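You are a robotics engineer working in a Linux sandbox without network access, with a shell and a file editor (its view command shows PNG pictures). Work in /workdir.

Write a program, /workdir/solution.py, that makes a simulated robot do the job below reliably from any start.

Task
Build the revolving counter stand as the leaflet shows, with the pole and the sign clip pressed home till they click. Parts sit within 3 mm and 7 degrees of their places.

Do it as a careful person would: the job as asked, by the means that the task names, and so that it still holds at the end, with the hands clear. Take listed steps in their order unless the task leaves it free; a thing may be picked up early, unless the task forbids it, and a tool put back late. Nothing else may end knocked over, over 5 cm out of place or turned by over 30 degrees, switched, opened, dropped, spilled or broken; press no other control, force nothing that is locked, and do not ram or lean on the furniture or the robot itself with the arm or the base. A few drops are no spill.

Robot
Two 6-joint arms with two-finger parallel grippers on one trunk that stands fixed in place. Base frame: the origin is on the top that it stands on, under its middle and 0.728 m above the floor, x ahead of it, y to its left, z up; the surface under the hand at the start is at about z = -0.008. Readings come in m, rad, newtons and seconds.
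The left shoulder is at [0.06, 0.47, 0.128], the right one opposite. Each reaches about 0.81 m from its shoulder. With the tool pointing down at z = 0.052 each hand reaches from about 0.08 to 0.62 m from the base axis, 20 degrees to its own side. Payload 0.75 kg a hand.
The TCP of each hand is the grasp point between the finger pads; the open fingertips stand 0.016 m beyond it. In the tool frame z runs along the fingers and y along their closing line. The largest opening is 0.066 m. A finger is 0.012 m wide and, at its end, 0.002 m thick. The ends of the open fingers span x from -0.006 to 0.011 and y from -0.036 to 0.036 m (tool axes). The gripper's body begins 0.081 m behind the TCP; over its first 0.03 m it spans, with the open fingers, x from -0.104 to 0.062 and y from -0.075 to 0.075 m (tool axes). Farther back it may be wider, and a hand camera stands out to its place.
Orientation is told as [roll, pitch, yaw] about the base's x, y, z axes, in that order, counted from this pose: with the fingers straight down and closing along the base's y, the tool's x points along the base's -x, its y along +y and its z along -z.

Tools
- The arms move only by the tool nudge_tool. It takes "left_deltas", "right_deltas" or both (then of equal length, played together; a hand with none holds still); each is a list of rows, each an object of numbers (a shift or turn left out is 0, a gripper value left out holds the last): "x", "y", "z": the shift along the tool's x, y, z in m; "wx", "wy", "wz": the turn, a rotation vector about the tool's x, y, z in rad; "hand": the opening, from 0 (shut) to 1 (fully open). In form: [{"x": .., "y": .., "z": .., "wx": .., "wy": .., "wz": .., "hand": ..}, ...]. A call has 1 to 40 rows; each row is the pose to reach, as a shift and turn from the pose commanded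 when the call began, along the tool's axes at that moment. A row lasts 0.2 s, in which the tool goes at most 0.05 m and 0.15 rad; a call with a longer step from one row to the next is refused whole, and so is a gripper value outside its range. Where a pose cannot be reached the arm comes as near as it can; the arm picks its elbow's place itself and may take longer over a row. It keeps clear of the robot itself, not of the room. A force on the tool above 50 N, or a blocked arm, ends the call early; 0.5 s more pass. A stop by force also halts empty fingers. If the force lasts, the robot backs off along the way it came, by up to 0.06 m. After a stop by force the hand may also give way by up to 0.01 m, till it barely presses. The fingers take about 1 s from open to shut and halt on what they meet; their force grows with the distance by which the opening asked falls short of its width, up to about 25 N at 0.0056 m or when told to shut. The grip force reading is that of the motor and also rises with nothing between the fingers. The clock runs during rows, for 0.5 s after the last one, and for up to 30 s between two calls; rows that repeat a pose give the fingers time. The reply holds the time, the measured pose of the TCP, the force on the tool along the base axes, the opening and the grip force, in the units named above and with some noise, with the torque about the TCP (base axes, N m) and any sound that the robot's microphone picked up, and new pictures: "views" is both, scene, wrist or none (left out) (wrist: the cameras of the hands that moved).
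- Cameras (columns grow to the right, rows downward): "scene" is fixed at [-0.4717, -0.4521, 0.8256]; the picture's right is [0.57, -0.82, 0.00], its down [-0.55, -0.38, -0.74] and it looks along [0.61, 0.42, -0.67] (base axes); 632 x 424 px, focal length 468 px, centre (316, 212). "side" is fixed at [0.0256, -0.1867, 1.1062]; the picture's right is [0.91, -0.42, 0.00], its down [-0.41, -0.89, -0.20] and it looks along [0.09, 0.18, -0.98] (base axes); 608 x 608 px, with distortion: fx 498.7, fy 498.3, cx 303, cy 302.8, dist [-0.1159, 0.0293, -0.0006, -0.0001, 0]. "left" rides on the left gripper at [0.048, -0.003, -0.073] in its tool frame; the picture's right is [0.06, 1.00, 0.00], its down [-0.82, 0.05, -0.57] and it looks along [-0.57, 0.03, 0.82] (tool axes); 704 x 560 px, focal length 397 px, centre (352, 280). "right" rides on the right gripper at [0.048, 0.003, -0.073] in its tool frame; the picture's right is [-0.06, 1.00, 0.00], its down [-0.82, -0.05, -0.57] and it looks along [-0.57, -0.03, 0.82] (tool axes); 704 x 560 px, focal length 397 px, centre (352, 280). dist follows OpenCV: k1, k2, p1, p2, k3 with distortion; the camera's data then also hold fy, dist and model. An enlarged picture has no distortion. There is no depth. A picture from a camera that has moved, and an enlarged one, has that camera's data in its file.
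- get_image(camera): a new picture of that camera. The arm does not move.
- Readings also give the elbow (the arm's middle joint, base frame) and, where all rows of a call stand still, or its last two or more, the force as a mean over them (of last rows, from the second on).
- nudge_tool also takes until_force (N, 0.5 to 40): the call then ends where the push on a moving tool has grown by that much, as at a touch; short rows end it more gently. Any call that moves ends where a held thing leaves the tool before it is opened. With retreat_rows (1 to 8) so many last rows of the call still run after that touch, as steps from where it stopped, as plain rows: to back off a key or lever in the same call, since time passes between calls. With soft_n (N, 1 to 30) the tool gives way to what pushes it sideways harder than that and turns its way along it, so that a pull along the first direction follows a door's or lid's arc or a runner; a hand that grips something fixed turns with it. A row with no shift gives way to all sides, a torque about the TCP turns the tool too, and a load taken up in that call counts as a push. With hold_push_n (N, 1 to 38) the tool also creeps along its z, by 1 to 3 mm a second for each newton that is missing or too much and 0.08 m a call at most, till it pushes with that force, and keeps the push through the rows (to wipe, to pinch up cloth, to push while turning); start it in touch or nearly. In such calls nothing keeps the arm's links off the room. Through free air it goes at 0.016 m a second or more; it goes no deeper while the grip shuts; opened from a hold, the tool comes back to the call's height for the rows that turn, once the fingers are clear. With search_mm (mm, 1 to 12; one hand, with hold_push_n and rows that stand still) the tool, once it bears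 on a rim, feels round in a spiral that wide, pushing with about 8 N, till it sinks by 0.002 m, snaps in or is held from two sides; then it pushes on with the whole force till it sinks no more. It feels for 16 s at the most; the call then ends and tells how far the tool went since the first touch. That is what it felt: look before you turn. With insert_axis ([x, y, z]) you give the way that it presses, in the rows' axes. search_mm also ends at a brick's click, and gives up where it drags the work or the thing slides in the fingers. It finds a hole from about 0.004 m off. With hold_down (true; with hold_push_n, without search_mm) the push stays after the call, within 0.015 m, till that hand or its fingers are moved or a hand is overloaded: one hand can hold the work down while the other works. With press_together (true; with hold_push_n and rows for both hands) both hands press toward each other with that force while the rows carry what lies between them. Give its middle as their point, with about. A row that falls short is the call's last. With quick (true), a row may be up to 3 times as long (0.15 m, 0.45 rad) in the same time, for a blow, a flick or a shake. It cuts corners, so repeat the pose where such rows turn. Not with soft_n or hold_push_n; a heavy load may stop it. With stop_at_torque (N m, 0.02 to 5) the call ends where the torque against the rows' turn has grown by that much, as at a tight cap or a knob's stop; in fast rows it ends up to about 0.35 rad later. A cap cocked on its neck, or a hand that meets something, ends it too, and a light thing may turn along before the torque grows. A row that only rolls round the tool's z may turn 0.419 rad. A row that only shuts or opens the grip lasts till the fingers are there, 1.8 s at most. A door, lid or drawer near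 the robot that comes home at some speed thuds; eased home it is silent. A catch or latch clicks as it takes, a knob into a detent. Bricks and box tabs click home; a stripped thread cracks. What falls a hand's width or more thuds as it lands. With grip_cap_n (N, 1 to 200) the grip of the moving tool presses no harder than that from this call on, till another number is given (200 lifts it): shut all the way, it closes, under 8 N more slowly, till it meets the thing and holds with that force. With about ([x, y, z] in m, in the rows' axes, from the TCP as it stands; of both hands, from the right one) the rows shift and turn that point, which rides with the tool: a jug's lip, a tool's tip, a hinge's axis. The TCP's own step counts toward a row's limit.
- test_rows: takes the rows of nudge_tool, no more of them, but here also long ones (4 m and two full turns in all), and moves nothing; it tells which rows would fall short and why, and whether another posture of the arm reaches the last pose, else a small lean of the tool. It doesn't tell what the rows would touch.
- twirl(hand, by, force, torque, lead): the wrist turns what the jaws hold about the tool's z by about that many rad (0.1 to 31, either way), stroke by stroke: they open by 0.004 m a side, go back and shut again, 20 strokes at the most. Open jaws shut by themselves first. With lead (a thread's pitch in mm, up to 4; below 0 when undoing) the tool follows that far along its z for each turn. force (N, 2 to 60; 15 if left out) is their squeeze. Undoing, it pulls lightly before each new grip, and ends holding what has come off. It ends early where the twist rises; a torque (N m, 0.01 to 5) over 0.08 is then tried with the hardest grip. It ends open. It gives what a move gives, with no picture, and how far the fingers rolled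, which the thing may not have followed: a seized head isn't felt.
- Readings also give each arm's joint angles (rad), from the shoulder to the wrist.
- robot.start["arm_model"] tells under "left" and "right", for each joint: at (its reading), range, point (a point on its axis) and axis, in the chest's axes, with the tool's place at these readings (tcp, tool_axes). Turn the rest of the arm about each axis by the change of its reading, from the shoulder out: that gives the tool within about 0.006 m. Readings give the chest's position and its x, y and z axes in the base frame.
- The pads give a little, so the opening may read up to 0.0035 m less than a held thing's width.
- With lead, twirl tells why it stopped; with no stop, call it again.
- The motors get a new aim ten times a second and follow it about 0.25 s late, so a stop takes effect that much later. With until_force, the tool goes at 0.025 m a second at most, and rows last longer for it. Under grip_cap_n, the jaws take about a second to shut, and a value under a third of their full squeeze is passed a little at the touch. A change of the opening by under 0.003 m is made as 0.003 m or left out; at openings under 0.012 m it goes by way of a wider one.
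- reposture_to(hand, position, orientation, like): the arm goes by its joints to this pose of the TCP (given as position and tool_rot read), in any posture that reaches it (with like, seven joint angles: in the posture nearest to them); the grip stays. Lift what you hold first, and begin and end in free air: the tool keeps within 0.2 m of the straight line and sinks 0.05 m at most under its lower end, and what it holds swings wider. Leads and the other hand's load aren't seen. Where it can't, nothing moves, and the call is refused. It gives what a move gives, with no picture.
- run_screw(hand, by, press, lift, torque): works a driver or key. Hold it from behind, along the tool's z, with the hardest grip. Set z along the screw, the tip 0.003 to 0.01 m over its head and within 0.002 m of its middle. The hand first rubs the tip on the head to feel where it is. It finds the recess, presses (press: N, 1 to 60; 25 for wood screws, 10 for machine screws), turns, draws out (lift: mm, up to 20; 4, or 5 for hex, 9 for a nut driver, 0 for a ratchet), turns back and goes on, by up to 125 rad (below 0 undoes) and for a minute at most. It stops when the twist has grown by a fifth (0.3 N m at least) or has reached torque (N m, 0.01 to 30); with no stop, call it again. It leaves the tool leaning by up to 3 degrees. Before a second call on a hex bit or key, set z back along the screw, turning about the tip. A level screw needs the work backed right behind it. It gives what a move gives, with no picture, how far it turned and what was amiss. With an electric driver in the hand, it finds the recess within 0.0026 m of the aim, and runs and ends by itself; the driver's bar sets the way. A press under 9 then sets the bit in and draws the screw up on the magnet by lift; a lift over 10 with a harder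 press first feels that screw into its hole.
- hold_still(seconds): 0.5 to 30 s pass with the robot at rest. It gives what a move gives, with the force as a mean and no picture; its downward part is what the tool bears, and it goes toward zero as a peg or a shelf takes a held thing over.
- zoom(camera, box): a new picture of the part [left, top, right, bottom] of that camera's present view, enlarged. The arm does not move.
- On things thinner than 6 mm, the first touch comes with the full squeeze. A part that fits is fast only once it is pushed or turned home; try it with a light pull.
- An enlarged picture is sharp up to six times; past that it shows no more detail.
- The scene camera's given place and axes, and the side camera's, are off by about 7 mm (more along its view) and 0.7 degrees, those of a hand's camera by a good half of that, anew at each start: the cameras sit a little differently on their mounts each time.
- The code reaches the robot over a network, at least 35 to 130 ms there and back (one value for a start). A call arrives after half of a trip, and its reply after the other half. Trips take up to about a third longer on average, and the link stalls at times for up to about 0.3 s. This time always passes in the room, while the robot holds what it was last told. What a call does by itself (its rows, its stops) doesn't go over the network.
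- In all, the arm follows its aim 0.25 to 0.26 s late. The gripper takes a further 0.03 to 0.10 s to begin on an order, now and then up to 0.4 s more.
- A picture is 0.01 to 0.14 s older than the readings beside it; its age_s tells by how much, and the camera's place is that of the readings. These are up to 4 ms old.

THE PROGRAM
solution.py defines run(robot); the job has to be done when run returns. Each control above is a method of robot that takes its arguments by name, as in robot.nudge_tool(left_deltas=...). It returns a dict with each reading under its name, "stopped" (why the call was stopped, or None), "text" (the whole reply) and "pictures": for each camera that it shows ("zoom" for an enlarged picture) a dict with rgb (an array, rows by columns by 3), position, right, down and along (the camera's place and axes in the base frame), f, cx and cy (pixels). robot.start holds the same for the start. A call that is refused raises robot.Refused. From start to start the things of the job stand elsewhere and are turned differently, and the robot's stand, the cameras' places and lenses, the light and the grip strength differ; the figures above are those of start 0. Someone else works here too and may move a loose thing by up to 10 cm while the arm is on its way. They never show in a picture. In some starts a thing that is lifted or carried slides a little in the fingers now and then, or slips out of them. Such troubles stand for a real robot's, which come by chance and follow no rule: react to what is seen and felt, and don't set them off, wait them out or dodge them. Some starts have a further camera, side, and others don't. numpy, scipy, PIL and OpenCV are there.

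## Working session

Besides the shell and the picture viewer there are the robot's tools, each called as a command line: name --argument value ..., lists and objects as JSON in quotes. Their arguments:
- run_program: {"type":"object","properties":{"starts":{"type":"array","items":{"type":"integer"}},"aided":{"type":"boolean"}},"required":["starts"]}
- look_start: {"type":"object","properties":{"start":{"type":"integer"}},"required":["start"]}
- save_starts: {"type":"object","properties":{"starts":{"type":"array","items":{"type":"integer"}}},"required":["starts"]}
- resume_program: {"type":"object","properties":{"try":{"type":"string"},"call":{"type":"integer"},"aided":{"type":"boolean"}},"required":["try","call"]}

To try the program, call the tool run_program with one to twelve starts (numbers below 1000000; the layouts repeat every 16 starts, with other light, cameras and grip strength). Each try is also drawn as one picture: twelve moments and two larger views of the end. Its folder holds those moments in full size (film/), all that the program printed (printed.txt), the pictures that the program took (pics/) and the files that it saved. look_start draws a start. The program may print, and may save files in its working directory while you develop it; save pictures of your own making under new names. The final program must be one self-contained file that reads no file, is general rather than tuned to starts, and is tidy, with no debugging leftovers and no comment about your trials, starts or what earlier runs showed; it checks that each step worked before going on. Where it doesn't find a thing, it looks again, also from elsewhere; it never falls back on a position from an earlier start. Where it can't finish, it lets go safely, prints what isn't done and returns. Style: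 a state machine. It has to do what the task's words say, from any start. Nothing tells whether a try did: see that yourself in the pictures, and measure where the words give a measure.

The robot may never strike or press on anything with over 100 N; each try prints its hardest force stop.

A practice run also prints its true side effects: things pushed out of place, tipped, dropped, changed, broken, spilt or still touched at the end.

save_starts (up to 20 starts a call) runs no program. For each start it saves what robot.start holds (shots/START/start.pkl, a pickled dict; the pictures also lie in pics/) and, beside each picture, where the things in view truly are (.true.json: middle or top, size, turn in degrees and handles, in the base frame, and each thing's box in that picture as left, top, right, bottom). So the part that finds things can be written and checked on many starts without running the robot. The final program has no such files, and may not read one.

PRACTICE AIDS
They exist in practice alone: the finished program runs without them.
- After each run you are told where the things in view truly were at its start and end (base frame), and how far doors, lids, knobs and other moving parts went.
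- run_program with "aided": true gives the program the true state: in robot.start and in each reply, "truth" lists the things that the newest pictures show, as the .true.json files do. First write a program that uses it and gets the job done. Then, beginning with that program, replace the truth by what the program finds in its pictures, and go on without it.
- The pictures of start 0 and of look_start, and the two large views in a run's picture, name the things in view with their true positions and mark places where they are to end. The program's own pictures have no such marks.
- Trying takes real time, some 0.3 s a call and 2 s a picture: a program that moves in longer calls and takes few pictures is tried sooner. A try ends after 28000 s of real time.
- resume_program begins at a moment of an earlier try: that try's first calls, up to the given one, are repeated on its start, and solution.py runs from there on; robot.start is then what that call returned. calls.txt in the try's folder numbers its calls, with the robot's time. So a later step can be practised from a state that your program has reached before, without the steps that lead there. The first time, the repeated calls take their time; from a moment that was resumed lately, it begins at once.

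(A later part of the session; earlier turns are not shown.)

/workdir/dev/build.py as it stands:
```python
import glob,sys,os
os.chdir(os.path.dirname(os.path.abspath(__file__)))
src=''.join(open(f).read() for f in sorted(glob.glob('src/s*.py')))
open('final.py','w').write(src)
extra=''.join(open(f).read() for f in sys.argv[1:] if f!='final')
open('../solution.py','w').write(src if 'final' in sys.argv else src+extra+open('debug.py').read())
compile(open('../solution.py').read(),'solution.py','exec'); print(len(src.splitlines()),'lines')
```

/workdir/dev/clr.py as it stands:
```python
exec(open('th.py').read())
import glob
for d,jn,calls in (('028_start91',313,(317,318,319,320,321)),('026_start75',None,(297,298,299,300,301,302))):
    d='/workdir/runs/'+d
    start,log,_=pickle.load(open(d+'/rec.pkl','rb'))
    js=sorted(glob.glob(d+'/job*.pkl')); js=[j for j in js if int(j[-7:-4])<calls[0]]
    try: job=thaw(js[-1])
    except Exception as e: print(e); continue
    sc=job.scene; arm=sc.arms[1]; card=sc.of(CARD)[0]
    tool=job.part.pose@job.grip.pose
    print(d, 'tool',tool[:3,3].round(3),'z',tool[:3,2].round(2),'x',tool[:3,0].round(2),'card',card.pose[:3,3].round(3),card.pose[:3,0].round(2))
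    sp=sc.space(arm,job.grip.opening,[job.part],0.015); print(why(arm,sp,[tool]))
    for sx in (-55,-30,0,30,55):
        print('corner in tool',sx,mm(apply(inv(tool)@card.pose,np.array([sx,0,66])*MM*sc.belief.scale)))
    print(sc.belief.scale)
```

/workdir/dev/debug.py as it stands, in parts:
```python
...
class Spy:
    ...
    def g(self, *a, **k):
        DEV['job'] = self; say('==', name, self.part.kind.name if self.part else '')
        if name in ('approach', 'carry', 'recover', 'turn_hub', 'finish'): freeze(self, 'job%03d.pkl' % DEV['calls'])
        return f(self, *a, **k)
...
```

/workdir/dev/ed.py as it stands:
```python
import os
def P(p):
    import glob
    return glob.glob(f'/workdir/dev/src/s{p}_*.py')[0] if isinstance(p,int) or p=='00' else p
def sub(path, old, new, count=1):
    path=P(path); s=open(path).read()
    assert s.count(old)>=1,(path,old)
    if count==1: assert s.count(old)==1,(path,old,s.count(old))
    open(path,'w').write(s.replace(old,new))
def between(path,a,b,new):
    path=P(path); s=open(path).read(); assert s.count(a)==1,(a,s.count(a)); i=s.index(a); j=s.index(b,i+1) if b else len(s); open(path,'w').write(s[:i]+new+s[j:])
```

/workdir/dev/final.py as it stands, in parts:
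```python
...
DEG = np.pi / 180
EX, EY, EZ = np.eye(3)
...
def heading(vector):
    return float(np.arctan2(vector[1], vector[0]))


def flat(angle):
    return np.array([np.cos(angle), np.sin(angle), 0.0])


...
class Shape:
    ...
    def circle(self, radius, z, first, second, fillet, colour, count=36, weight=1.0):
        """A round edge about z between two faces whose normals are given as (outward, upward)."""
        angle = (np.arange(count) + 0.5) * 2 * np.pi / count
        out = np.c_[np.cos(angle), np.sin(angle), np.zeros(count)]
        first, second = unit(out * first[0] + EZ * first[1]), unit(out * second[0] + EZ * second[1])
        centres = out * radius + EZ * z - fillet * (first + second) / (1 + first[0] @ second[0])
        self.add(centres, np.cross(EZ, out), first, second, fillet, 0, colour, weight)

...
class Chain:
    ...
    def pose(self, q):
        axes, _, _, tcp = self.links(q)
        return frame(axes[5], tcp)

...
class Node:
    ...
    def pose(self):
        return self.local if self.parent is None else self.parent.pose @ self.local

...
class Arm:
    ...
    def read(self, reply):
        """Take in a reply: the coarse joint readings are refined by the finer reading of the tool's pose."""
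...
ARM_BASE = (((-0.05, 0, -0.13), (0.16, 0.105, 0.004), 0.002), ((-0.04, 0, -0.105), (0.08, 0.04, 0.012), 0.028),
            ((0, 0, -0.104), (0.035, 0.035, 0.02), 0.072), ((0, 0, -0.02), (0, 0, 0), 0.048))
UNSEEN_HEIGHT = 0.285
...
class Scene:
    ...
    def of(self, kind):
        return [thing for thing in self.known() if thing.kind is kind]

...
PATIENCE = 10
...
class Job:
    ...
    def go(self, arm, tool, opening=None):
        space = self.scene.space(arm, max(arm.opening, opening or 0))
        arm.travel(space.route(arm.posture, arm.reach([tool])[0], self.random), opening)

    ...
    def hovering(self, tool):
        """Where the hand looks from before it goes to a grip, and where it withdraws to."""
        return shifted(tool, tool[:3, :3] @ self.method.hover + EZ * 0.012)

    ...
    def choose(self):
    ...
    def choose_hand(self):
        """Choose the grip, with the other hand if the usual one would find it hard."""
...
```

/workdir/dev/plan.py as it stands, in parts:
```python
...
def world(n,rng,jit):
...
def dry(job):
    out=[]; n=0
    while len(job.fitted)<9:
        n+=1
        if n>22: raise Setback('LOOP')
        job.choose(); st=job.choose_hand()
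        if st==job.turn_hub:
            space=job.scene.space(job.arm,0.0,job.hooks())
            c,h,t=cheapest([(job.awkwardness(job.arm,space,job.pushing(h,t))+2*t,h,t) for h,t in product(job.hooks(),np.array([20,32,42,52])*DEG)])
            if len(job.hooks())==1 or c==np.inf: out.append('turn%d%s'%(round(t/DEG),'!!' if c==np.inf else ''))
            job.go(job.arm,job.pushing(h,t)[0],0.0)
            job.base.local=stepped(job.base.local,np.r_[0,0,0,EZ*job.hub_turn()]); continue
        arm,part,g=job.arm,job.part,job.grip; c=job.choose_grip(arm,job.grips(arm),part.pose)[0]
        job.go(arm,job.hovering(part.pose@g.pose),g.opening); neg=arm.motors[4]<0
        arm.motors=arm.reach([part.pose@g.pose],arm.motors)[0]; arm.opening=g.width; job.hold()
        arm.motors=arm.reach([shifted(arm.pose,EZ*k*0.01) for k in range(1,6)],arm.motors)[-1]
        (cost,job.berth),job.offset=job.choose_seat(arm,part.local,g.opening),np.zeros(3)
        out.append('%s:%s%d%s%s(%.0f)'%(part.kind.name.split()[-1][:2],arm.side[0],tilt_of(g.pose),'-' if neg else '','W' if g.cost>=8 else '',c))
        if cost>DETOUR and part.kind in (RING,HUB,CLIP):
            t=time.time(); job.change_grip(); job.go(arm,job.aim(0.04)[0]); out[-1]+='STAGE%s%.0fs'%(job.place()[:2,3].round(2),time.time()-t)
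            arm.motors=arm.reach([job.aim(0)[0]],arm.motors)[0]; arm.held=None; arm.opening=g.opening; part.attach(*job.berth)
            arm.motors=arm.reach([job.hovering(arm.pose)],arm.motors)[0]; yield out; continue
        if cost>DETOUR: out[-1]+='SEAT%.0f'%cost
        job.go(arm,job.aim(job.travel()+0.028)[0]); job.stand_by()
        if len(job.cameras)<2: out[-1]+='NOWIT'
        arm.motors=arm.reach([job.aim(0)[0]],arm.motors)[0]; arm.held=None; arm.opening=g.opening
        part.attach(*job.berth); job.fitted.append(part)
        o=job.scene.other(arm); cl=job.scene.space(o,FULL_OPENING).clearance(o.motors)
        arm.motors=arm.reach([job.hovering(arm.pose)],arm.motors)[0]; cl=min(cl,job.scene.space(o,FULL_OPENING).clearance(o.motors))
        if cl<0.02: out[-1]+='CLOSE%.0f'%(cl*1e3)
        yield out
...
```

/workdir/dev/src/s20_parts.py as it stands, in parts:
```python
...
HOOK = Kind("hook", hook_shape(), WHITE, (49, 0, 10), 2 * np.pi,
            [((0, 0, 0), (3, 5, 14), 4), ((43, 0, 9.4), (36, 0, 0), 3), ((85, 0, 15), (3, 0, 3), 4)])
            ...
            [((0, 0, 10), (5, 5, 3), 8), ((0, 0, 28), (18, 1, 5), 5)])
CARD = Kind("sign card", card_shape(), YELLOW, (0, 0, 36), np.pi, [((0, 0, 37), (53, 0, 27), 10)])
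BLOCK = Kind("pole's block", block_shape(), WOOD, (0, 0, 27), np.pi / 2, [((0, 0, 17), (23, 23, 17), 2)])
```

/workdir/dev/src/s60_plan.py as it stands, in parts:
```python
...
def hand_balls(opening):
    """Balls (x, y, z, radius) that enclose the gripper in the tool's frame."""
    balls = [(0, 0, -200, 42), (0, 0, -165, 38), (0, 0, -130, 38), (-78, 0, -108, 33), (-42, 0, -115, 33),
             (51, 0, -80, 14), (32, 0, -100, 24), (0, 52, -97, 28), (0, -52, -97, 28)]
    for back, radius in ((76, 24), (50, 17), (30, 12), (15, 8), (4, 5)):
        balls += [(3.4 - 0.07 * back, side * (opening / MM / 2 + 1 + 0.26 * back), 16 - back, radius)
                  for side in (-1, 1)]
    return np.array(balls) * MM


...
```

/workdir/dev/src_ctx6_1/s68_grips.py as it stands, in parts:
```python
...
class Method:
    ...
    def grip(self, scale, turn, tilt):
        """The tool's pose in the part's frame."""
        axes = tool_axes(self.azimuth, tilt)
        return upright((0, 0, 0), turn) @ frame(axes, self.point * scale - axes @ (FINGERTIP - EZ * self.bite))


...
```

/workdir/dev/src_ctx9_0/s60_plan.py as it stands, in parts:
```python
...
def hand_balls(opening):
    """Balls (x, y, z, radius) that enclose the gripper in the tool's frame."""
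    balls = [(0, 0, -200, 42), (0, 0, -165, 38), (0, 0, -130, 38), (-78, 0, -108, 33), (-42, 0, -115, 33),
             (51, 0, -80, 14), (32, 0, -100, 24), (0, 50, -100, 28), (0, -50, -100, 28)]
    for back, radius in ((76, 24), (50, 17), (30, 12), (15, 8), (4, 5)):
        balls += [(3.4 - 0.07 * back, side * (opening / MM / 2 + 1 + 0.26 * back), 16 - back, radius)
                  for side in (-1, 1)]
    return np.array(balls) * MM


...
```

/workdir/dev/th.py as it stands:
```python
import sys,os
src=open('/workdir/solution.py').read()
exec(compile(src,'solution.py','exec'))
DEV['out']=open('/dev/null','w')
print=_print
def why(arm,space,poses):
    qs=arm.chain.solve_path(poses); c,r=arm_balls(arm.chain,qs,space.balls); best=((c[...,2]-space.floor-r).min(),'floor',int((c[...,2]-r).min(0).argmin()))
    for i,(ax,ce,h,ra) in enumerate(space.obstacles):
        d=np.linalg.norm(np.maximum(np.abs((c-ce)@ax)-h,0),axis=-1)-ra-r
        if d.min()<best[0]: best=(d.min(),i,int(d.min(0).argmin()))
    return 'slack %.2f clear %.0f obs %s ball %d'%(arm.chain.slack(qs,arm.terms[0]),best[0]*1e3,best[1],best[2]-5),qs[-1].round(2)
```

```bash
cd /workdir/dev; python3 - <<'E'
from ed import *
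sub(60,"(0, 52, -97, 28), (0, -52, -97, 28)]","(0, 50, -100, 28), (0, -50, -100, 28)]\n    balls += [(x, y, -90, 15) for x, y in product((-9, 9), (-66, 66))]")
sub(20,"[((0, 0, 37), (53, 0, 27), 10)])","[((0, 0, 33), (53, 0, 31), 3)])")
E
python3 build.py; (python3 plan.py 0 2>&1 | cut -c1-260) > /tmp/p0.txt & (sleep 3; python3 plan.py 0.015 1 2>&1 | cut -c1-260) > /tmp/p1.txt; wait; cat /tmp/p0.txt; echo; grep -E "^11|SETB|STAGE|!!|NOWIT|CLOSE|SEAT" /tmp/p1.txt; (python3 plan.py 0.015 2 2>&1 | grep -E "^11|SETB|STAGE|!!|NOWIT|CLOSE|SEAT") > /tmp/p2.txt & (python3 plan.py 0.015 3 2>&1 | grep -E "^11|SETB|STAGE|!!|NOWIT|CLOSE|SEAT") > /tmp/p3.txt; wait; echo; cat /tmp/p2.txt /tmp/p3.txt; python3 clr.py | grep slack
```

```text
2123 lines
0 po:l3(1) ri:l22(2) hu:l22(4) ho:r32(4) turn20 ho:r32(4) ho:r32(4) ho:r32(4) cl:r40(3) ca:r48(4)  3s
1 po:l3(1) ri:l22(2) hu:l22(3) ho:r32(4) turn32 ho:r32(4) ho:r32(4) ho:r32(4) cl:r55-(4) ca:r48(4)  3s
2 po:l3(1) ri:l22(2) hu:l22(4) ho:r32(3) turn32 ho:r32(4) ho:r32(4) ho:r32(4) cl:r55-(5) ca:r48(4)  3s
3 po:l3(1) ri:l12(3) hu:l22(3) ho:r40(4) turn42 ho:r40(4) ho:r40(5) ho:r40(5) cl:r55-(4) ca:r55(4)  4s
4 po:l3(1) ri:l22(2) hu:l22(4) ho:r32(3) turn20 ho:r32(3) ho:r32(4) ho:r32(4) cl:r55-(4) ca:r48(4)  3s
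5 po:l3(1) ri:l22(2) hu:l22(4) ho:r32(3) turn20 ho:r32(4) ho:r32(4) ho:r32(4) cl:r40(3) ca:r30(4)  3s
6 po:l3(1) ri:l22(2) hu:l22(3) ho:r32(4) turn32 ho:r32(4) ho:r32(4) ho:r32(4) cl:r48(4) ca:r55(3)  3s
7 po:l3(1) ri:l22(2) hu:l22(3) ho:r32(4) turn32 ho:r32(4) ho:r32(4) ho:r32(4) cl:l40(2) ca:r30(5)  3s
8 po:l10(2) ri:l22(2) hu:l22(3) ho:r32(3) turn20 ho:r32(4) ho:r32(4) ho:r32(4) cl:r32(5) ca:r55(3)  3s
9 po:l3(1) ri:l22(2) hu:l22(4) ho:r32(4) turn32 ho:r32(4) ho:r32(4) ho:r32(4) cl:r24(13)STAGE[ 0.22 -0.08]2s cl:r40(3) ca:r55(3)  6s
10 po:l10(2) ri:l22(2) hu:l22(4) ho:r32(4) turn20 ho:r32(4) ho:r32(4) ho:r24(5) cl:r32(4) ca:r30(4)  2s
11 po:l3(1) ri:l22(2) hu:l22(3) ho:r32(3) turn32 ho:r32(4) ho:r32(4) ho:r32(4) cl:r32(7) ca:r55(3)  3s
12 po:l3(1) ri:l22(2) hu:l22(2) ho:r32(3) turn32 ho:r32(3) ho:r32(4) ho:r32(4) cl:r40(5) ca:r40(5)  3s
13 po:l3(1) ri:l22(2) hu:l22(6) ho:r32(3) turn20 ho:r32(4) ho:r32(4) ho:r32(4) cl:r40(3) ca:r30(5)  2s
14 po:l3(1) ri:l22(2) hu:l22(6) ho:r32(4) turn32 ho:r32(4) ho:r32(4) ho:r32(4) cl:r40(4) ca:r55(5)  3s
15 po:l3(1) ri:l22(2) hu:l22(2) ho:r32(4) turn32 ho:r32(4) ho:r32(4) ho:r32(4) cl:r55-(5) ca:r48(4)  3s

4 po:l10(2) ri:l22(2) hu:l22(4) ho:r32(3) turn20 ho:r32(3) ho:r32(4) SETBACK the hook is out of reach hook 2s
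9 po:l3(1) ri:l12(2) hu:l22(4) ho:r32(4) turn32 ho:r32(4) ho:r32(4) ho:r32(4) cl:r24(13)STAGE[ 0.22 -0.08]2s cl:r40(3) ca:r48(3)  6s
11 po:l3(1) ri:l22(2) hu:l22(2) ho:r32(3) turn20 ho:r32(3) ho:r32(3) ho:r32(4) cl:r55-(5) ca:r48(4)  3s

9 po:l3(1) ri:l12(2) hu:l22(4) ho:r32(3) turn32 ho:r32(3) ho:r32(4) ho:r32(4) cl:r24(13)STAGE[ 0.21 -0.1 ]2s cl:r40(3) ca:r48(3)  6s
11 po:l3(1) ri:l32(3) hu:l22(2) ho:r32(3) turn20 ho:r32(3) ho:r32(4) ho:r32(4) cl:r55-(6) ca:r48(4)  3s
9 po:l3(1) ri:l12(2) hu:l22(4) ho:r32(3) turn32 ho:r32(3) ho:r32(4) ho:r32(4) cl:r24(13)STAGE[ 0.21 -0.1 ]2s cl:r40(3) ca:r48(3)  6s
11 po:l3(1) ri:l22(2) hu:l22(3) ho:r32(3) turn20 ho:r32(3) ho:r32(3) ho:r32(4) cl:r55-(5) ca:r48(3)  3s
14 po:l3(1) ri:l22(2) hu:l22(7) ho:r32(4) turn32 ho:r32(4) ho:r32(4) ho:r32(4) SETBACK no clear way was found sign clip 3s
('slack 0.34 clear -2 obs 35 ball 11', array([ 1.14,  0.07,  2.6 , -0.28, -0.49,  0.15]))
('slack 0.34 clear -2 obs 35 ball 11', array([ 1.15,  0.07,  2.6 , -0.24, -0.49,  0.13]))
```

```bash
cd /workdir/dev; python3 - <<'E'
s=open('plan.py').read()
s=s.replace("""        job.choose(); st=job.choose_hand()
""","""        try:
            job.choose(); st=job.choose_hand()
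            if st!=job.turn_hub: job.tried.append(job.grip); job.go(job.arm,job.hovering(job.part.pose@job.grip.pose),job.grip.opening)
        except Setback as e:
            job.setbacks+=1; out.append('SETB'+str(e)[:2])
            if job.setbacks>=PATIENCE: raise
            continue
""").replace("job.fitted.append(part)","job.fitted.append(part); job.tried,job.setbacks=[],0").replace("n>22","n>40").replace("job.go(arm,job.hovering(part.pose@g.pose),g.opening); neg","neg")
open('plan.py','w').write(s)
E
python3 plan.py 0.015 1 4; python3 plan.py 0.015 3 14; for k in 4 5 6 7 8 9; do python3 plan.py 0.015 $k 2 4 8 10 12 13 14 | grep -E "SETB|!!|NOWIT|CLOSE|SEAT" & python3 plan.py 0.015 1$k 2 4 8 10 12 13 14 | grep -E "SETB|!!|NOWIT|CLOSE|SEAT"; wait; done
```

```text
4 po:l10(2) ri:l22(2) hu:l22(4) ho:r32(4) turn20 ho:r32(4) ho:r32(5) SETBth SETBth SETBth ho:r17(9) cl:r55-(5) ca:r48(4)  3s
14 po:l3(1) ri:l22(2) hu:l22(7) ho:r32(4) turn32 ho:r32(4) ho:r32(4) ho:r32(5) SETBno cl:r40(6) ca:r55(5)  4s
2 po:l3(1) ri:l22(2) hu:l22(4) ho:r32(4) turn20 ho:r32(4) ho:r32(5) SETBth ho:r17(9) cl:r55-(5) ca:r48(4)  3s
13 po:l3(1) ri:l22(2) hu:l22(4) ho:r32(4) turn20 ho:r32(5) ho:r32(5) SETBth ho:r10(9) cl:r40(3) ca:r55(5)  2s
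4 po:l3(1) ri:l22(2) hu:l22(4) ho:r32(4) turn20 ho:r32(4) ho:r32(5) SETBth SETBth SETBth SETBth SETBth ho:r10(10) cl:r55-(4) ca:r48(4)  3s
14 po:l3(1) ri:l22(2) hu:l22(6) ho:r32(4) turn32 ho:r32(4) ho:r32(4) ho:r32(5) SETBno cl:r40(6) ca:r55(5)  4s
4 po:l3(1) ri:l22(2) hu:l22(5) ho:r32(4) turn20 ho:r32(4) ho:r32(4) SETBth SETBth SETBth SETBth SETBth SETBth ho:r10(8) cl:r55-(4) ca:r30(5)  3s
10 po:l18(2) ri:l22(3) hu:l22(4) ho:r32(4) turn20 ho:r32(5) ho:r32(5) SETBth SETBth SETBth SETBth SETBth SETBth ho:r10(9) cl:r40(4) ca:r30(6)  3s
2 po:l3(1) ri:l22(2) hu:l22(4) ho:r32(4) turn20 ho:r32(4) ho:r32(5) SETBth SETBth SETBth SETBth ho:r17(9) cl:r55-(5) ca:r48(5)  3s
2 po:l3(1) ri:l22(2) hu:l22(4) ho:r32(4) turn32 ho:r32(4) ho:r32(5) SETBth SETBth SETBth SETBth ho:r17(10) cl:r55-(6) ca:r48(5)  3s
10 po:l18(2) ri:l22(3) hu:l22(4) ho:r32(4) turn20 ho:r32(5) ho:r32(5) SETBth SETBth SETBth SETBth SETBth ho:r10(9) cl:r40(4) ca:r30(5)  2s
4 po:l10(2) ri:l22(2) hu:l22(4) ho:r32(4) turn20 ho:r32(4) ho:r32(4) SETBth SETBth SETBth SETBth ho:r17(9) cl:r55-(5) ca:r48(4)  3s
```

```bash
cd /workdir/dev; cat > ab.py <<'E'
exec(open('th.py').read())
ims=[]
for n,cam in ((4,'scene'),(0,'side')):
        st=pickle.load(open(f'/workdir/shots/{n}/start.pkl','rb'))
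        p=st['pictures'][cam]; K=4
        R=np.array([p['right'],p['down'],p['along']]); pos=np.array(p['position']); sh=np.array([0.06,-0.47,0.128])
        def pr(x):
            c=(x-pos)@R.T; u=c[...,:2]/c[...,2:]
            if p.get('dist') is not None: r2=(u**2).sum(-1,keepdims=True); u=u*(1+p['dist'][0]*r2+p['dist'][1]*r2*r2)
            return u*p['f']+[p['cx'],p['cy']]
        c0=pr(sh+[0,0.05,-0.08]).astype(int)
        pad=np.pad(p['rgb'],((100,100),(100,100),(0,0)))
        im=cv2.resize(pad[c0[1]+10:c0[1]+190,c0[0]+10:c0[0]+190,::-1],None,fx=K,fy=K,interpolation=cv2.INTER_CUBIC)
        im=(255*(im/255.)**0.6).astype(np.uint8)
        ce,h,r=ARM_BASE[2]
        for el,zs in ((0,-1),(0,1),(30,1),(60,1)):
            for a in np.arange(0,360,3)*DEG:
                d=flat(a)*np.cos(el*DEG)+EZ*np.sin(el*DEG); x=sh+ce+np.array(h)*[np.sign(d[0]),np.sign(d[1]),zs]+r*d
                cv2.circle(im,tuple(((pr(x)-c0+90.5)*K).astype(int).tolist()),1,(0,255,255),-1)
        ims.append(im)
cv2.imwrite('m.png',np.hstack(ims[:2]))
E
python3 ab.py; python3 - <<'E'
import sys; sys.argv=sys.argv[:1]
exec(open('plan.py').read().split("if __name__")[0])
for n in range(16):
    job=world(n,np.random.default_rng(0),0); h=min(job.scene.of(HOOK),key=lambda t:t.pose[1,3]); print(n,(h.pose[:3,3]*1e3).round(), round(heading(h.pose[:3,0])/DEG), round(1e3*np.linalg.norm(h.pose[:2,3]-[0.06,-0.47])))
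E
```

```text
0 [  44. -284.   16.] -1 186
1 [  64. -304.   15.] 7 166
2 [  53. -307.   18.] 0 163
3 [  33. -238.   15.] -1 233
4 [  45. -313.   22.] 2 158
5 [  26. -289.   20.] -5 185
6 [  55. -296.   25.] 4 174
7 [  12. -290.   16.] -4 186
8 [  87. -307.   24.] 6 166
9 [  74. -279.   26.] 3 191
10 [  35. -310.   20.] -2 162
11 [  51. -307.   27.] 4 163
12 [   5. -276.   22.] -6 202
13 [  24. -301.   21.] -6 173
14 [  10. -289.   16.] -3 188
15 [  47. -309.   21.] 4 161
```

View /workdir/dev/m.png

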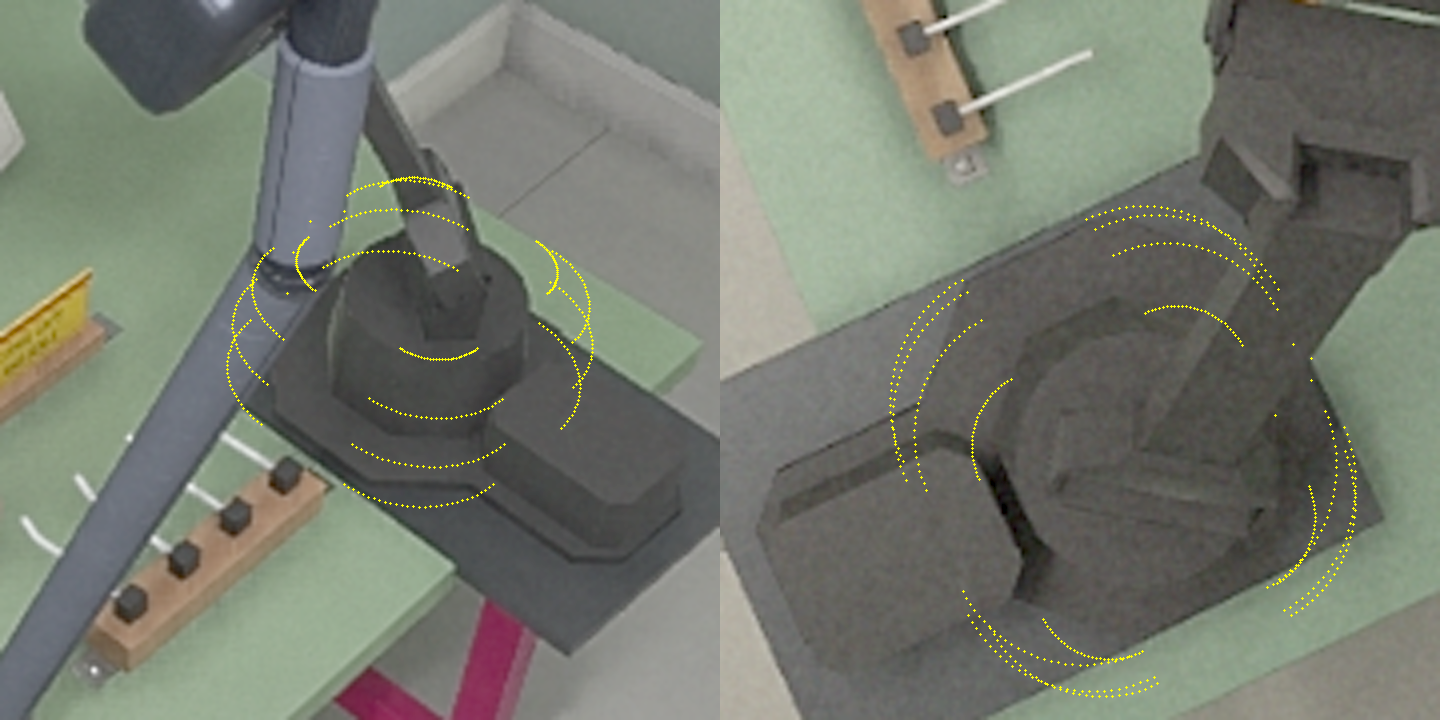

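```bash
cd /workdir/dev; python3 - <<'E'
from ed import *
sub(65,"((0, 0, -0.104), (0.035, 0.035, 0.02), 0.072)","((0, 0, -0.12), (0.034, 0.034, 0.02), 0.072)")
E
python3 build.py; python3 plan.py 0 > /tmp/p0.txt & (for k in 1 4 5 6 7 8 9 14 15 16 17 18 19; do python3 plan.py 0.015 $k 2 4 10 | grep -E "SETB|!!|NOWIT|CLOSE|SEAT"; done); wait; echo; cat /tmp/p0.txt
```

```text
2123 lines

0 po:l3(1) ri:l22(2) hu:l22(5) ho:r32(4) turn20 ho:r32(4) ho:r32(5) ho:r32(5) cl:r40(4) ca:r48(4)  3s
1 po:l3(1) ri:l22(2) hu:l22(4) ho:r32(4) turn32 ho:r32(5) ho:r32(5) ho:r32(5) cl:r55-(5) ca:r48(4)  3s
2 po:l3(1) ri:l22(2) hu:l22(4) ho:r32(4) turn32 ho:r32(4) ho:r32(4) ho:r32(5) cl:r55-(6) ca:r48(5)  3s
3 po:l3(1) ri:l12(3) hu:l22(3) ho:r40(5) turn42 ho:r40(5) ho:r40(5) ho:r40(5) cl:r55-(5) ca:r55(4)  3s
4 po:l3(1) ri:l22(2) hu:l22(4) ho:r32(4) turn20 ho:r32(4) ho:r32(4) ho:r32(5) cl:r55-(5) ca:r48(4)  3s
5 po:l3(1) ri:l22(2) hu:l22(4) ho:r32(4) turn20 ho:r32(4) ho:r32(4) ho:r32(5) cl:r40(3) ca:r48(4)  3s
6 po:l3(1) ri:l22(2) hu:l22(4) ho:r32(4) turn32 ho:r32(4) ho:r32(5) ho:r32(5) cl:r48(5) ca:r55(4)  4s
7 po:l3(1) ri:l22(2) hu:l22(3) ho:r32(4) turn32 ho:r32(4) ho:r32(4) ho:r32(5) cl:l40(3) ca:r40(5)  3s
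8 po:l10(2) ri:l22(2) hu:l22(3) ho:r32(4) turn20 ho:r32(4) ho:r32(5) ho:r32(5) cl:r32(6) ca:r55(4)  3s
9 po:l3(1) ri:l22(2) hu:l22(4) ho:r32(4) turn32 ho:r32(4) ho:r32(4) ho:r32(5) cl:r24(13)STAGE[ 0.22 -0.08]2s cl:r40(3) ca:r55(4)  6s
10 po:l10(2) ri:l22(2) hu:l22(4) ho:r32(4) turn20 ho:r32(4) ho:r32(5) ho:r32(5) cl:r32(4) ca:r48(4)  3s
11 po:l3(1) ri:l22(3) hu:l22(3) ho:r32(4) turn32 ho:r32(4) ho:r32(4) ho:r32(5) cl:r32(7) ca:r55(4)  3s
12 po:l3(1) ri:l22(2) hu:l22(2) ho:r32(4) turn32 ho:r32(4) ho:r32(4) ho:r32(4) cl:r40(6) ca:r48(5)  3s
13 po:l3(1) ri:l22(2) hu:l22(4) ho:r32(4) turn20 ho:r32(4) ho:r32(5) ho:r32(5) cl:r40(3) ca:r48(5)  3s
14 po:l3(1) ri:l22(2) hu:l22(6) ho:r32(4) turn32 ho:r32(4) ho:r32(4) ho:r32(4) cl:r40(5) ca:r48(5)  3s
15 po:l3(1) ri:l22(2) hu:l22(3) ho:r32(4) turn32 ho:r32(4) ho:r32(4) ho:r32(5) cl:r55-(6) ca:r48(4)  3s
```

```bash
cd /workdir/dev; cp -r src src_ctx9_1; python3 build.py final; grep -nE "truth|open\(|pickle|imwrite|DEV" ../solution.py; awk 'length>120' ../solution.py | wc -l
```

```text
2123 lines
0
```

run_program --starts '[100,101,102,103,104,105,106,107,108,109,110,111]'

```text
start 100: the program ran to its end; ended at 450 s after 358 calls; force stops 1, the hardest at 50 N; side effects: none; picture: runs/029_start100/film.png
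truly, at the start (base frame, m): cast stand foot middle [0.178, 0.032, 0.022], turned -105.0 degrees; bearing ring middle [0.042, 0.231, 0.002], turned -91.0 degrees; hook hub middle [0.141, 0.338, 0.01], turned -32.0 degrees; display hook middle [0.083, -0.161, 0.023], turned 2.0 degrees; display hook middle [0.085, -0.211, 0.023], turned 2.0 degrees; display hook middle [0.087, -0.261, 0.023], turned 2.0 degrees; display hook middle [0.089, -0.311, 0.023], turned 2.0 degrees; sign card middle [0.242, -0.269, 0.036], turned -88.0 degrees; stand pole middle [0.232, 0.241, 0.131], turned -88.0 degrees; sign clip middle [0.167, -0.138, 0.015], turned -101.0 degrees; leaflet middle [0.458, -0.222, 0.122], turned -75.0 degrees
truly, at the end (base frame, m): cast stand foot middle [0.178, 0.032, 0.022], turned -105.0 degrees; bearing ring middle [0.178, 0.032, 0.198], turned 152.0 degrees; hook hub middle [0.178, 0.032, 0.218], turned 72.0 degrees; display hook middle [0.116, 0.053, 0.231], turned 162.0 degrees; display hook middle [0.199, 0.095, 0.231], turned 72.0 degrees; display hook middle [0.241, 0.013, 0.231], turned -18.0 degrees; display hook middle [0.159, -0.03, 0.232], turned -106.0 degrees; sign card middle [0.177, 0.032, 0.316], turned -108.0 degrees; stand pole middle [0.178, 0.032, 0.145], turned -102.0 degrees; sign clip middle [0.178, 0.032, 0.277], turned -108.0 degrees; leaflet middle [0.458, -0.222, 0.122], turned -75.0 degrees
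While pressing, the left arm was stopped in row 1 (left hand): the force on the tool passed its limit at 50 N (the readings are from after the stop); the commanded pose is now the measured one
The stand is built.

start 101: the program ran to its end; ended at 445 s after 352 calls; force stops 0; side effects: none; picture: runs/029_start101/film.png
truly, at the start (base frame, m): cast stand foot middle [0.193, 0.031, 0.02], turned -128.0 degrees; bearing ring middle [0.123, 0.24, 0.002], turned -73.0 degrees; hook hub middle [0.1, 0.316, 0.009], turned -51.0 degrees; display hook middle [0.077, -0.158, 0.02], turned -5.0 degrees; display hook middle [0.073, -0.202, 0.02], turned -5.0 degrees; display hook middle [0.069, -0.247, 0.02], turned -5.0 degrees; display hook middle [0.065, -0.292, 0.02], turned -5.0 degrees; sign card middle [0.226, -0.279, 0.032], turned -95.0 degrees; stand pole middle [0.283, 0.228, 0.118], turned -95.0 degrees; sign clip middle [0.184, -0.127, 0.014], turned -79.0 degrees; leaflet middle [0.43, -0.136, 0.135], turned -98.0 degrees
truly, at the end (base frame, m): cast stand foot middle [0.193, 0.031, 0.02], turned -128.0 degrees; bearing ring middle [0.193, 0.031, 0.178], turned -138.0 degrees; hook hub middle [0.193, 0.031, 0.196], turned 72.0 degrees; display hook middle [0.136, 0.049, 0.208], turned 162.0 degrees; display hook middle [0.211, 0.087, 0.208], turned 72.0 degrees; display hook middle [0.249, 0.012, 0.208], turned -18.0 degrees; display hook middle [0.174, -0.025, 0.209], turned -109.0 degrees; sign card middle [0.193, 0.032, 0.285], turned -109.0 degrees; stand pole middle [0.193, 0.031, 0.13], turned -111.0 degrees; sign clip middle [0.193, 0.031, 0.25], turned -108.0 degrees; leaflet middle [0.43, -0.136, 0.135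], turned -98.0 degrees
The stand is built.

start 102: the program ran to its end; ended at 453 s after 359 calls; force stops 0; side effects: none; picture: runs/029_start102/film.png
truly, at the start (base frame, m): cast stand foot middle [0.162, 0.101, 0.025], turned -84.0 degrees; bearing ring middle [0.013, 0.176, 0.005], turned -63.0 degrees; hook hub middle [0.199, 0.38, 0.013], turned -41.0 degrees; display hook middle [0.088, -0.142, 0.026], turned 4.0 degrees; display hook middle [0.092, -0.192, 0.026], turned 4.0 degrees; display hook middle [0.096, -0.243, 0.026], turned 4.0 degrees; display hook middle [0.099, -0.293, 0.026], turned 4.0 degrees; sign card middle [0.25, -0.246, 0.039], turned -86.0 degrees; stand pole middle [0.224, 0.264, 0.136], turned -86.0 degrees; sign clip middle [0.187, -0.076, 0.018], turned -83.0 degrees; carton of carded spares middle [0.481, 0.574, 0.105], turned -3.0 degrees; leaflet middle [0.44, -0.165, 0.132], turned -92.0 degrees
truly, at the end (base frame, m): cast stand foot middle [0.162, 0.101, 0.025], turned -84.0 degrees; bearing ring middle [0.162, 0.101, 0.203], turned 17.0 degrees; hook hub middle [0.162, 0.102, 0.223], turned -105.0 degrees; display hook middle [0.097, 0.118, 0.236], turned 165.0 degrees; display hook middle [0.179, 0.166, 0.236], turned 75.0 degrees; display hook middle [0.226, 0.085, 0.236], turned -15.0 degrees; display hook middle [0.145, 0.038, 0.237], turned -104.0 degrees; sign card middle [0.163, 0.101, 0.323], turned -105.0 degrees; stand pole middle [0.162, 0.101, 0.149], turned -106.0 degrees; sign clip middle [0.162, 0.101, 0.284], turned -105.0 degrees; leaflet middle [0.44, -0.165, 0.132], turned -92.0 degrees
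The stand is built.

start 103: the program ran to its end; ended at 485 s after 350 calls; force stops 0; side effects: none; picture: runs/029_start103/film.png
truly, at the start (base frame, m): cast stand foot middle [0.185, 0.078, 0.016], turned -101.0 degrees; bearing ring middle [-0.024, 0.156, -0.003], turned -61.0 degrees; hook hub middle [0.116, 0.281, 0.004], turned -68.0 degrees; display hook middle [0.061, -0.156, 0.016], turned -4.0 degrees; display hook middle [0.058, -0.202, 0.016], turned -4.0 degrees; display hook middle [0.055, -0.247, 0.016], turned -4.0 degrees; display hook middle [0.052, -0.293, 0.016], turned -4.0 degrees; sign card middle [0.212, -0.275, 0.028], turned -94.0 degrees; stand pole middle [0.257, 0.233, 0.116], turned -94.0 degrees; sign clip middle [0.334, -0.038, 0.009], turned -104.0 degrees; leaflet middle [0.409, -0.305, 0.118], turned -76.0 degrees; carton of carded spares middle [0.556, 0.504, 0.058], turned -98.0 degrees
truly, at the end (base frame, m): cast stand foot middle [0.185, 0.078, 0.016], turned -101.0 degrees; bearing ring middle [0.185, 0.079, 0.176], turned -168.0 degrees; hook hub middle [0.185, 0.079, 0.194], turned -108.0 degrees; display hook middle [0.128, 0.098, 0.206], turned 162.0 degrees; display hook middle [0.203, 0.136, 0.206], turned 72.0 degrees; display hook middle [0.242, 0.061, 0.206], turned -18.0 degrees; display hook middle [0.166, 0.022, 0.206], turned -108.0 degrees; sign card middle [0.187, 0.078, 0.285], turned -108.0 degrees; stand pole middle [0.185, 0.078, 0.128], turned -124.0 degrees; sign clip middle [0.185, 0.078, 0.249], turned -108.0 degrees; leaflet middle [0.409, -0.305, 0.118], turned -76.0 degrees
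The stand is built.

start 104: the program ran to its end; ended at 528 s after 398 calls; force stops 0; side effects: none; picture: runs/029_start104/film.png
truly, at the start (base frame, m): cast stand foot middle [0.181, 0.032, 0.025], turned -77.0 degrees; bearing ring middle [0.091, 0.199, 0.005], turned -94.0 degrees; hook hub middle [-0.007, 0.277, 0.012], turned -28.0 degrees; display hook middle [0.116, -0.152, 0.025], turned 6.0 degrees; display hook middle [0.121, -0.202, 0.025], turned 6.0 degrees; display hook middle [0.126, -0.252, 0.025], turned 6.0 degrees; display hook middle [0.132, -0.302, 0.025], turned 6.0 degrees; sign card middle [0.281, -0.251, 0.038], turned -84.0 degrees; stand pole middle [0.24, 0.258, 0.135], turned -84.0 degrees; sign clip middle [0.224, -0.152, 0.018], turned -97.0 degrees; leaflet middle [0.471, -0.281, 0.136], turned -79.0 degrees
truly, at the end (base frame, m): cast stand foot middle [0.181, 0.032, 0.025], turned -77.0 degrees; bearing ring middle [0.18, 0.032, 0.202], turned 131.0 degrees; hook hub middle [0.181, 0.032, 0.222], turned 164.0 degrees; display hook middle [0.117, 0.05, 0.236], turned 164.0 degrees; display hook middle [0.199, 0.095, 0.236], turned 74.0 degrees; display hook middle [0.245, 0.013, 0.236], turned -16.0 degrees; display hook middle [0.162, -0.032, 0.236], turned -106.0 degrees; sign card middle [0.182, 0.031, 0.322], turned -107.0 degrees; stand pole middle [0.181, 0.032, 0.149], turned -101.0 degrees; sign clip middle [0.181, 0.032, 0.283], turned -107.0 degrees; leaflet middle [0.471, -0.281, 0.136], turned -79.0 degrees
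Setback: the bearing ring is not where it was
Setback: the left arm was short of its aim
Setback: the left arm was short of its aim
Setback: the left arm was short of its aim
Setback: the left arm was short of its aim
Setback: the left arm was short of its aim
Setback: the left arm was short of its aim
The stand is built.

start 105: the program ran to its end; ended at 536 s after 412 calls; force stops 0; side effects: none; picture: runs/029_start105/film.png
truly, at the start (base frame, m): cast stand foot middle [0.199, 0.068, 0.026], turned -80.0 degrees; bearing ring middle [0.052, 0.27, 0.005], turned -63.0 degrees; hook hub middle [0.213, 0.401, 0.013], turned -69.0 degrees; display hook middle [0.11, -0.123, 0.026], turned 3.0 degrees; display hook middle [0.113, -0.174, 0.026], turned 3.0 degrees; display hook middle [0.116, -0.225, 0.026], turned 3.0 degrees; display hook middle [0.119, -0.277, 0.026], turned 3.0 degrees; sign card middle [0.27, -0.231, 0.04], turned -87.0 degrees; stand pole middle [0.252, 0.279, 0.138], turned -87.0 degrees; sign clip middle [0.263, -0.095, 0.019], turned -83.0 degrees; leaflet middle [0.479, -0.074, 0.134], turned -74.0 degrees; carton of carded spares middle [0.515, 0.585, 0.046], turned -91.0 degrees
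truly, at the end (base frame, m): cast stand foot middle [0.199, 0.068, 0.026], turned -80.0 degrees; bearing ring middle [0.2, 0.068, 0.206], turned -134.0 degrees; hook hub middle [0.199, 0.068, 0.227], turned -17.0 degrees; display hook middle [0.134, 0.087, 0.24], turned 163.0 degrees; display hook middle [0.219, 0.133, 0.24], turned 73.0 degrees; display hook middle [0.264, 0.049, 0.24], turned -17.0 degrees; display hook middle [0.18, 0.004, 0.24], turned -107.0 degrees; sign card middle [0.198, 0.068, 0.328], turned -108.0 degrees; stand pole middle [0.199, 0.068, 0.152], turned -123.0 degrees; sign clip middle [0.199, 0.068, 0.288], turned -108.0 degrees
Setback: the left arm was short of its aim
Setback: the left arm was short of its aim
The stand is built.

start 106: the program ran to its end; ended at 520 s after 372 calls; force stops 0; side effects: none; picture: runs/029_start106/film.png
truly, at the start (base frame, m): cast stand foot middle [0.165, -0.008, 0.02], turned -98.0 degrees; bearing ring middle [0.181, 0.207, 0.002], turned -72.0 degrees; hook hub middle [0.193, 0.329, 0.008], turned -93.0 degrees; display hook middle [0.08, -0.175, 0.02], turned -2.0 degrees; display hook middle [0.078, -0.22, 0.02], turned -2.0 degrees; display hook middle [0.076, -0.265, 0.02], turned -2.0 degrees; display hook middle [0.075, -0.311, 0.02], turned -2.0 degrees; sign card middle [0.234, -0.289, 0.032], turned -92.0 degrees; stand pole middle [0.265, 0.22, 0.119], turned -92.0 degrees; sign clip middle [0.222, -0.157, 0.014], turned -95.0 degrees; leaflet middle [0.465, -0.31, 0.137], turned -107.0 degrees
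truly, at the end (base frame, m): cast stand foot middle [0.165, -0.008, 0.02], turned -98.0 degrees; bearing ring middle [0.165, -0.008, 0.179], turned 148.0 degrees; hook hub middle [0.164, -0.008, 0.197], turned -16.0 degrees; display hook middle [0.107, 0.008, 0.209], turned 164.0 degrees; display hook middle [0.181, 0.049, 0.209], turned 74.0 degrees; display hook middle [0.222, -0.024, 0.209], turned -16.0 degrees; display hook middle [0.148, -0.065, 0.209], turned -107.0 degrees; sign card middle [0.164, -0.008, 0.287], turned -107.0 degrees; stand pole middle [0.165, -0.008, 0.131], turned -120.0 degrees; sign clip middle [0.165, -0.008, 0.251], turned -107.0 degrees; leaflet middle [0.465, -0.31, 0.137], turned -107.0 degrees
Setback: the right arm was short of its aim
The stand is built.

start 107: the program ran to its end; ended at 461 s after 365 calls; force stops 0; side effects: none; picture: runs/029_start107/film.png
truly, at the start (base frame, m): cast stand foot middle [0.184, 0.045, 0.027], turned -99.0 degrees; bearing ring middle [-0.017, 0.09, 0.006], turned -111.0 degrees; hook hub middle [0.139, 0.273, 0.014], turned -46.0 degrees; display hook middle [0.086, -0.15, 0.027], turned 4.0 degrees; display hook middle [0.09, -0.202, 0.027], turned 4.0 degrees; display hook middle [0.093, -0.253, 0.027], turned 4.0 degrees; display hook middle [0.096, -0.304, 0.027], turned 4.0 degrees; sign card middle [0.247, -0.258, 0.041], turned -86.0 degrees; stand pole middle [0.226, 0.252, 0.139], turned -86.0 degrees; sign clip middle [0.193, -0.114, 0.02], turned -107.0 degrees; leaflet middle [0.479, -0.118, 0.125], turned -72.0 degrees
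truly, at the end (base frame, m): cast stand foot middle [0.184, 0.045, 0.027], turned -99.0 degrees; bearing ring middle [0.184, 0.045, 0.208], turned -125.0 degrees; hook hub middle [0.184, 0.046, 0.228], turned 160.0 degrees; display hook middle [0.121, 0.07, 0.241], turned 160.0 degrees; display hook middle [0.208, 0.109, 0.241], turned 70.0 degrees; display hook middle [0.248, 0.023, 0.241], turned -20.0 degrees; display hook middle [0.161, -0.017, 0.243], turned -110.0 degrees; sign card middle [0.185, 0.045, 0.33], turned -110.0 degrees; stand pole middle [0.184, 0.045, 0.153], turned -105.0 degrees; sign clip middle [0.184, 0.045, 0.289], turned -111.0 degrees; leaflet middle [0.479, -0.118, 0.125], turned -72.0 degrees
The stand is built.

start 108: the program ran to its end; ended at 546 s after 373 calls; force stops 0; side effects: none; picture: runs/029_start108/film.png
truly, at the start (base frame, m): cast stand foot middle [0.19, 0.072, 0.023], turned -85.0 degrees; bearing ring middle [-0.014, 0.174, 0.004], turned -95.0 degrees; hook hub middle [0.152, 0.247, 0.011], turned -105.0 degrees; display hook middle [0.06, -0.14, 0.023], turned -6.0 degrees; display hook middle [0.056, -0.187, 0.023], turned -6.0 degrees; display hook middle [0.051, -0.234, 0.023], turned -6.0 degrees; display hook middle [0.046, -0.28, 0.023], turned -6.0 degrees; sign card middle [0.209, -0.266, 0.035], turned -96.0 degrees; stand pole middle [0.268, 0.241, 0.126], turned -96.0 degrees; sign clip middle [0.186, -0.143, 0.016], turned -86.0 degrees; leaflet middle [0.462, -0.238, 0.121], turned -105.0 degrees
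truly, at the end (base frame, m): cast stand foot middle [0.19, 0.072, 0.023], turned -85.0 degrees; bearing ring middle [0.19, 0.072, 0.188], turned -137.0 degrees; hook hub middle [0.19, 0.072, 0.207], turned 163.0 degrees; display hook middle [0.131, 0.09, 0.219], turned 163.0 degrees; display hook middle [0.209, 0.131, 0.219], turned 73.0 degrees; display hook middle [0.249, 0.054, 0.219], turned -17.0 degrees; display hook middle [0.171, 0.013, 0.22], turned -109.0 degrees; sign card middle [0.189, 0.073, 0.3], turned -107.0 degrees; stand pole middle [0.19, 0.072, 0.138], turned -123.0 degrees; sign clip middle [0.19, 0.072, 0.263], turned -107.0 degrees; leaflet middle [0.462, -0.238, 0.121], turned -105.0 degrees
The stand is built.

start 109: the program ran to its end; ended at 446 s after 357 calls; force stops 0; side effects: none; picture: runs/029_start109/film.png
truly, at the start (base frame, m): cast stand foot middle [0.191, 0.046, 0.022], turned -85.0 degrees; bearing ring middle [0.215, 0.267, 0.004], turned -109.0 degrees; hook hub middle [0.039, 0.311, 0.01], turned -95.0 degrees; display hook middle [0.077, -0.172, 0.022], turned -6.0 degrees; display hook middle [0.072, -0.216, 0.022], turned -6.0 degrees; display hook middle [0.068, -0.26, 0.022], turned -6.0 degrees; display hook middle [0.063, -0.305, 0.022], turned -6.0 degrees; sign card middle [0.228, -0.294, 0.034], turned -96.0 degrees; stand pole middle [0.287, 0.212, 0.119], turned -96.0 degrees; sign clip middle [0.221, -0.104, 0.016], turned -81.0 degrees; leaflet middle [0.443, -0.221, 0.131], turned -98.0 degrees; carton of carded spares middle [0.595, 0.472, 0.063], turned -100.0 degrees
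truly, at the end (base frame, m): cast stand foot middle [0.191, 0.046, 0.022], turned -85.0 degrees; bearing ring middle [0.19, 0.046, 0.178], turned 162.0 degrees; hook hub middle [0.19, 0.046, 0.195], turned -108.0 degrees; display hook middle [0.134, 0.064, 0.207], turned 162.0 degrees; display hook middle [0.208, 0.102, 0.207], turned 72.0 degrees; display hook middle [0.246, 0.029, 0.207], turned -18.0 degrees; display hook middle [0.172, -0.009, 0.207], turned -108.0 degrees; sign card middle [0.19, 0.047, 0.283], turned -108.0 degrees; stand pole middle [0.191, 0.046, 0.131], turned -122.0 degrees; sign clip middle [0.191, 0.046, 0.249], turned -108.0 degrees; leaflet middle [0.443, -0.221, 0.131], turned -98.0 degrees
The stand is built.

start 110: the program ran to its end; ended at 455 s after 358 calls; force stops 0; side effects: none; picture: runs/029_start110/film.png
truly, at the start (base frame, m): cast stand foot middle [0.158, 0.094, 0.016], turned -96.0 degrees; bearing ring middle [0.161, 0.233, -0.003], turned -77.0 degrees; hook hub middle [0.019, 0.337, 0.004], turned -83.0 degrees; display hook middle [0.06, -0.149, 0.016], turned -3.0 degrees; display hook middle [0.057, -0.196, 0.016], turned -3.0 degrees; display hook middle [0.055, -0.243, 0.016], turned -3.0 degrees; display hook middle [0.052, -0.291, 0.016], turned -3.0 degrees; sign card middle [0.21, -0.268, 0.028], turned -93.0 degrees; stand pole middle [0.249, 0.241, 0.119], turned -93.0 degrees; sign clip middle [0.187, -0.126, 0.009], turned -61.0 degrees; leaflet middle [0.434, -0.28, 0.131], turned -77.0 degrees; carton of carded spares middle [0.545, 0.515, 0.06], turned -97.0 degrees
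truly, at the end (base frame, m): cast stand foot middle [0.158, 0.094, 0.016], turned -96.0 degrees; bearing ring middle [0.158, 0.094, 0.183], turned 135.0 degrees; hook hub middle [0.158, 0.094, 0.201], turned -15.0 degrees; display hook middle [0.098, 0.11, 0.214], turned 165.0 degrees; display hook middle [0.174, 0.155, 0.214], turned 75.0 degrees; display hook middle [0.219, 0.078, 0.214], turned -15.0 degrees; display hook middle [0.142, 0.034, 0.214], turned -105.0 degrees; sign card middle [0.159, 0.094, 0.295], turned -103.0 degrees; stand pole middle [0.158, 0.094, 0.132], turned -118.0 degrees; sign clip middle [0.158, 0.094, 0.258], turned -103.0 degrees; leaflet middle [0.434, -0.28, 0.131], turned -77.0 degrees
Setback: the right arm was short of its aim
The stand is built.

start 111: the program ran to its end; ended at 1168 s after 591 calls; force stops 0; side effects: none; picture: runs/029_start111/film.png
truly, at the start (base frame, m): cast stand foot middle [0.17, 0.07, 0.021], turned -76.0 degrees; bearing ring middle [0.003, 0.133, 0.001], turned -78.0 degrees; hook hub middle [0.107, 0.218, 0.009], turned -83.0 degrees; display hook middle [0.08, -0.157, 0.022], turned 4.0 degrees; display hook middle [0.084, -0.206, 0.022], turned 4.0 degrees; display hook middle [0.087, -0.256, 0.022], turned 4.0 degrees; display hook middle [0.091, -0.306, 0.022], turned 4.0 degrees; sign card middle [0.243, -0.26, 0.035], turned -86.0 degrees; stand pole middle [0.217, 0.249, 0.131], turned -86.0 degrees; sign clip middle [0.205, -0.094, 0.014], turned -119.0 degrees; leaflet middle [0.396, -0.258, 0.121], turned -89.0 degrees
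truly, at the end (base frame, m): cast stand foot middle [0.17, 0.07, 0.021], turned -76.0 degrees; bearing ring middle [-0.031, 0.182, 0.001], turned -78.0 degrees; hook hub middle [0.107, 0.218, 0.009], turned -83.0 degrees; display hook middle [0.08, -0.157, 0.022], turned 4.0 degrees; display hook middle [0.084, -0.206, 0.022], turned 4.0 degrees; display hook middle [0.087, -0.256, 0.022], turned 4.0 degrees; display hook middle [0.091, -0.306, 0.022], turned 4.0 degrees; sign card middle [0.243, -0.26, 0.035], turned -86.0 degrees; stand pole middle [0.17, 0.07, 0.144], turned -103.0 degrees; sign clip middle [0.205, -0.094, 0.014], turned -119.0 degrees; leaflet middle [0.396, -0.258, 0.121], turned -89.0 degrees
Setback: the bearing ring is not where it was
The bearing ring is not to be found.
Not fitted: bearing ring, hub, hook, hook, hook, hook, sign clip, sign card
```

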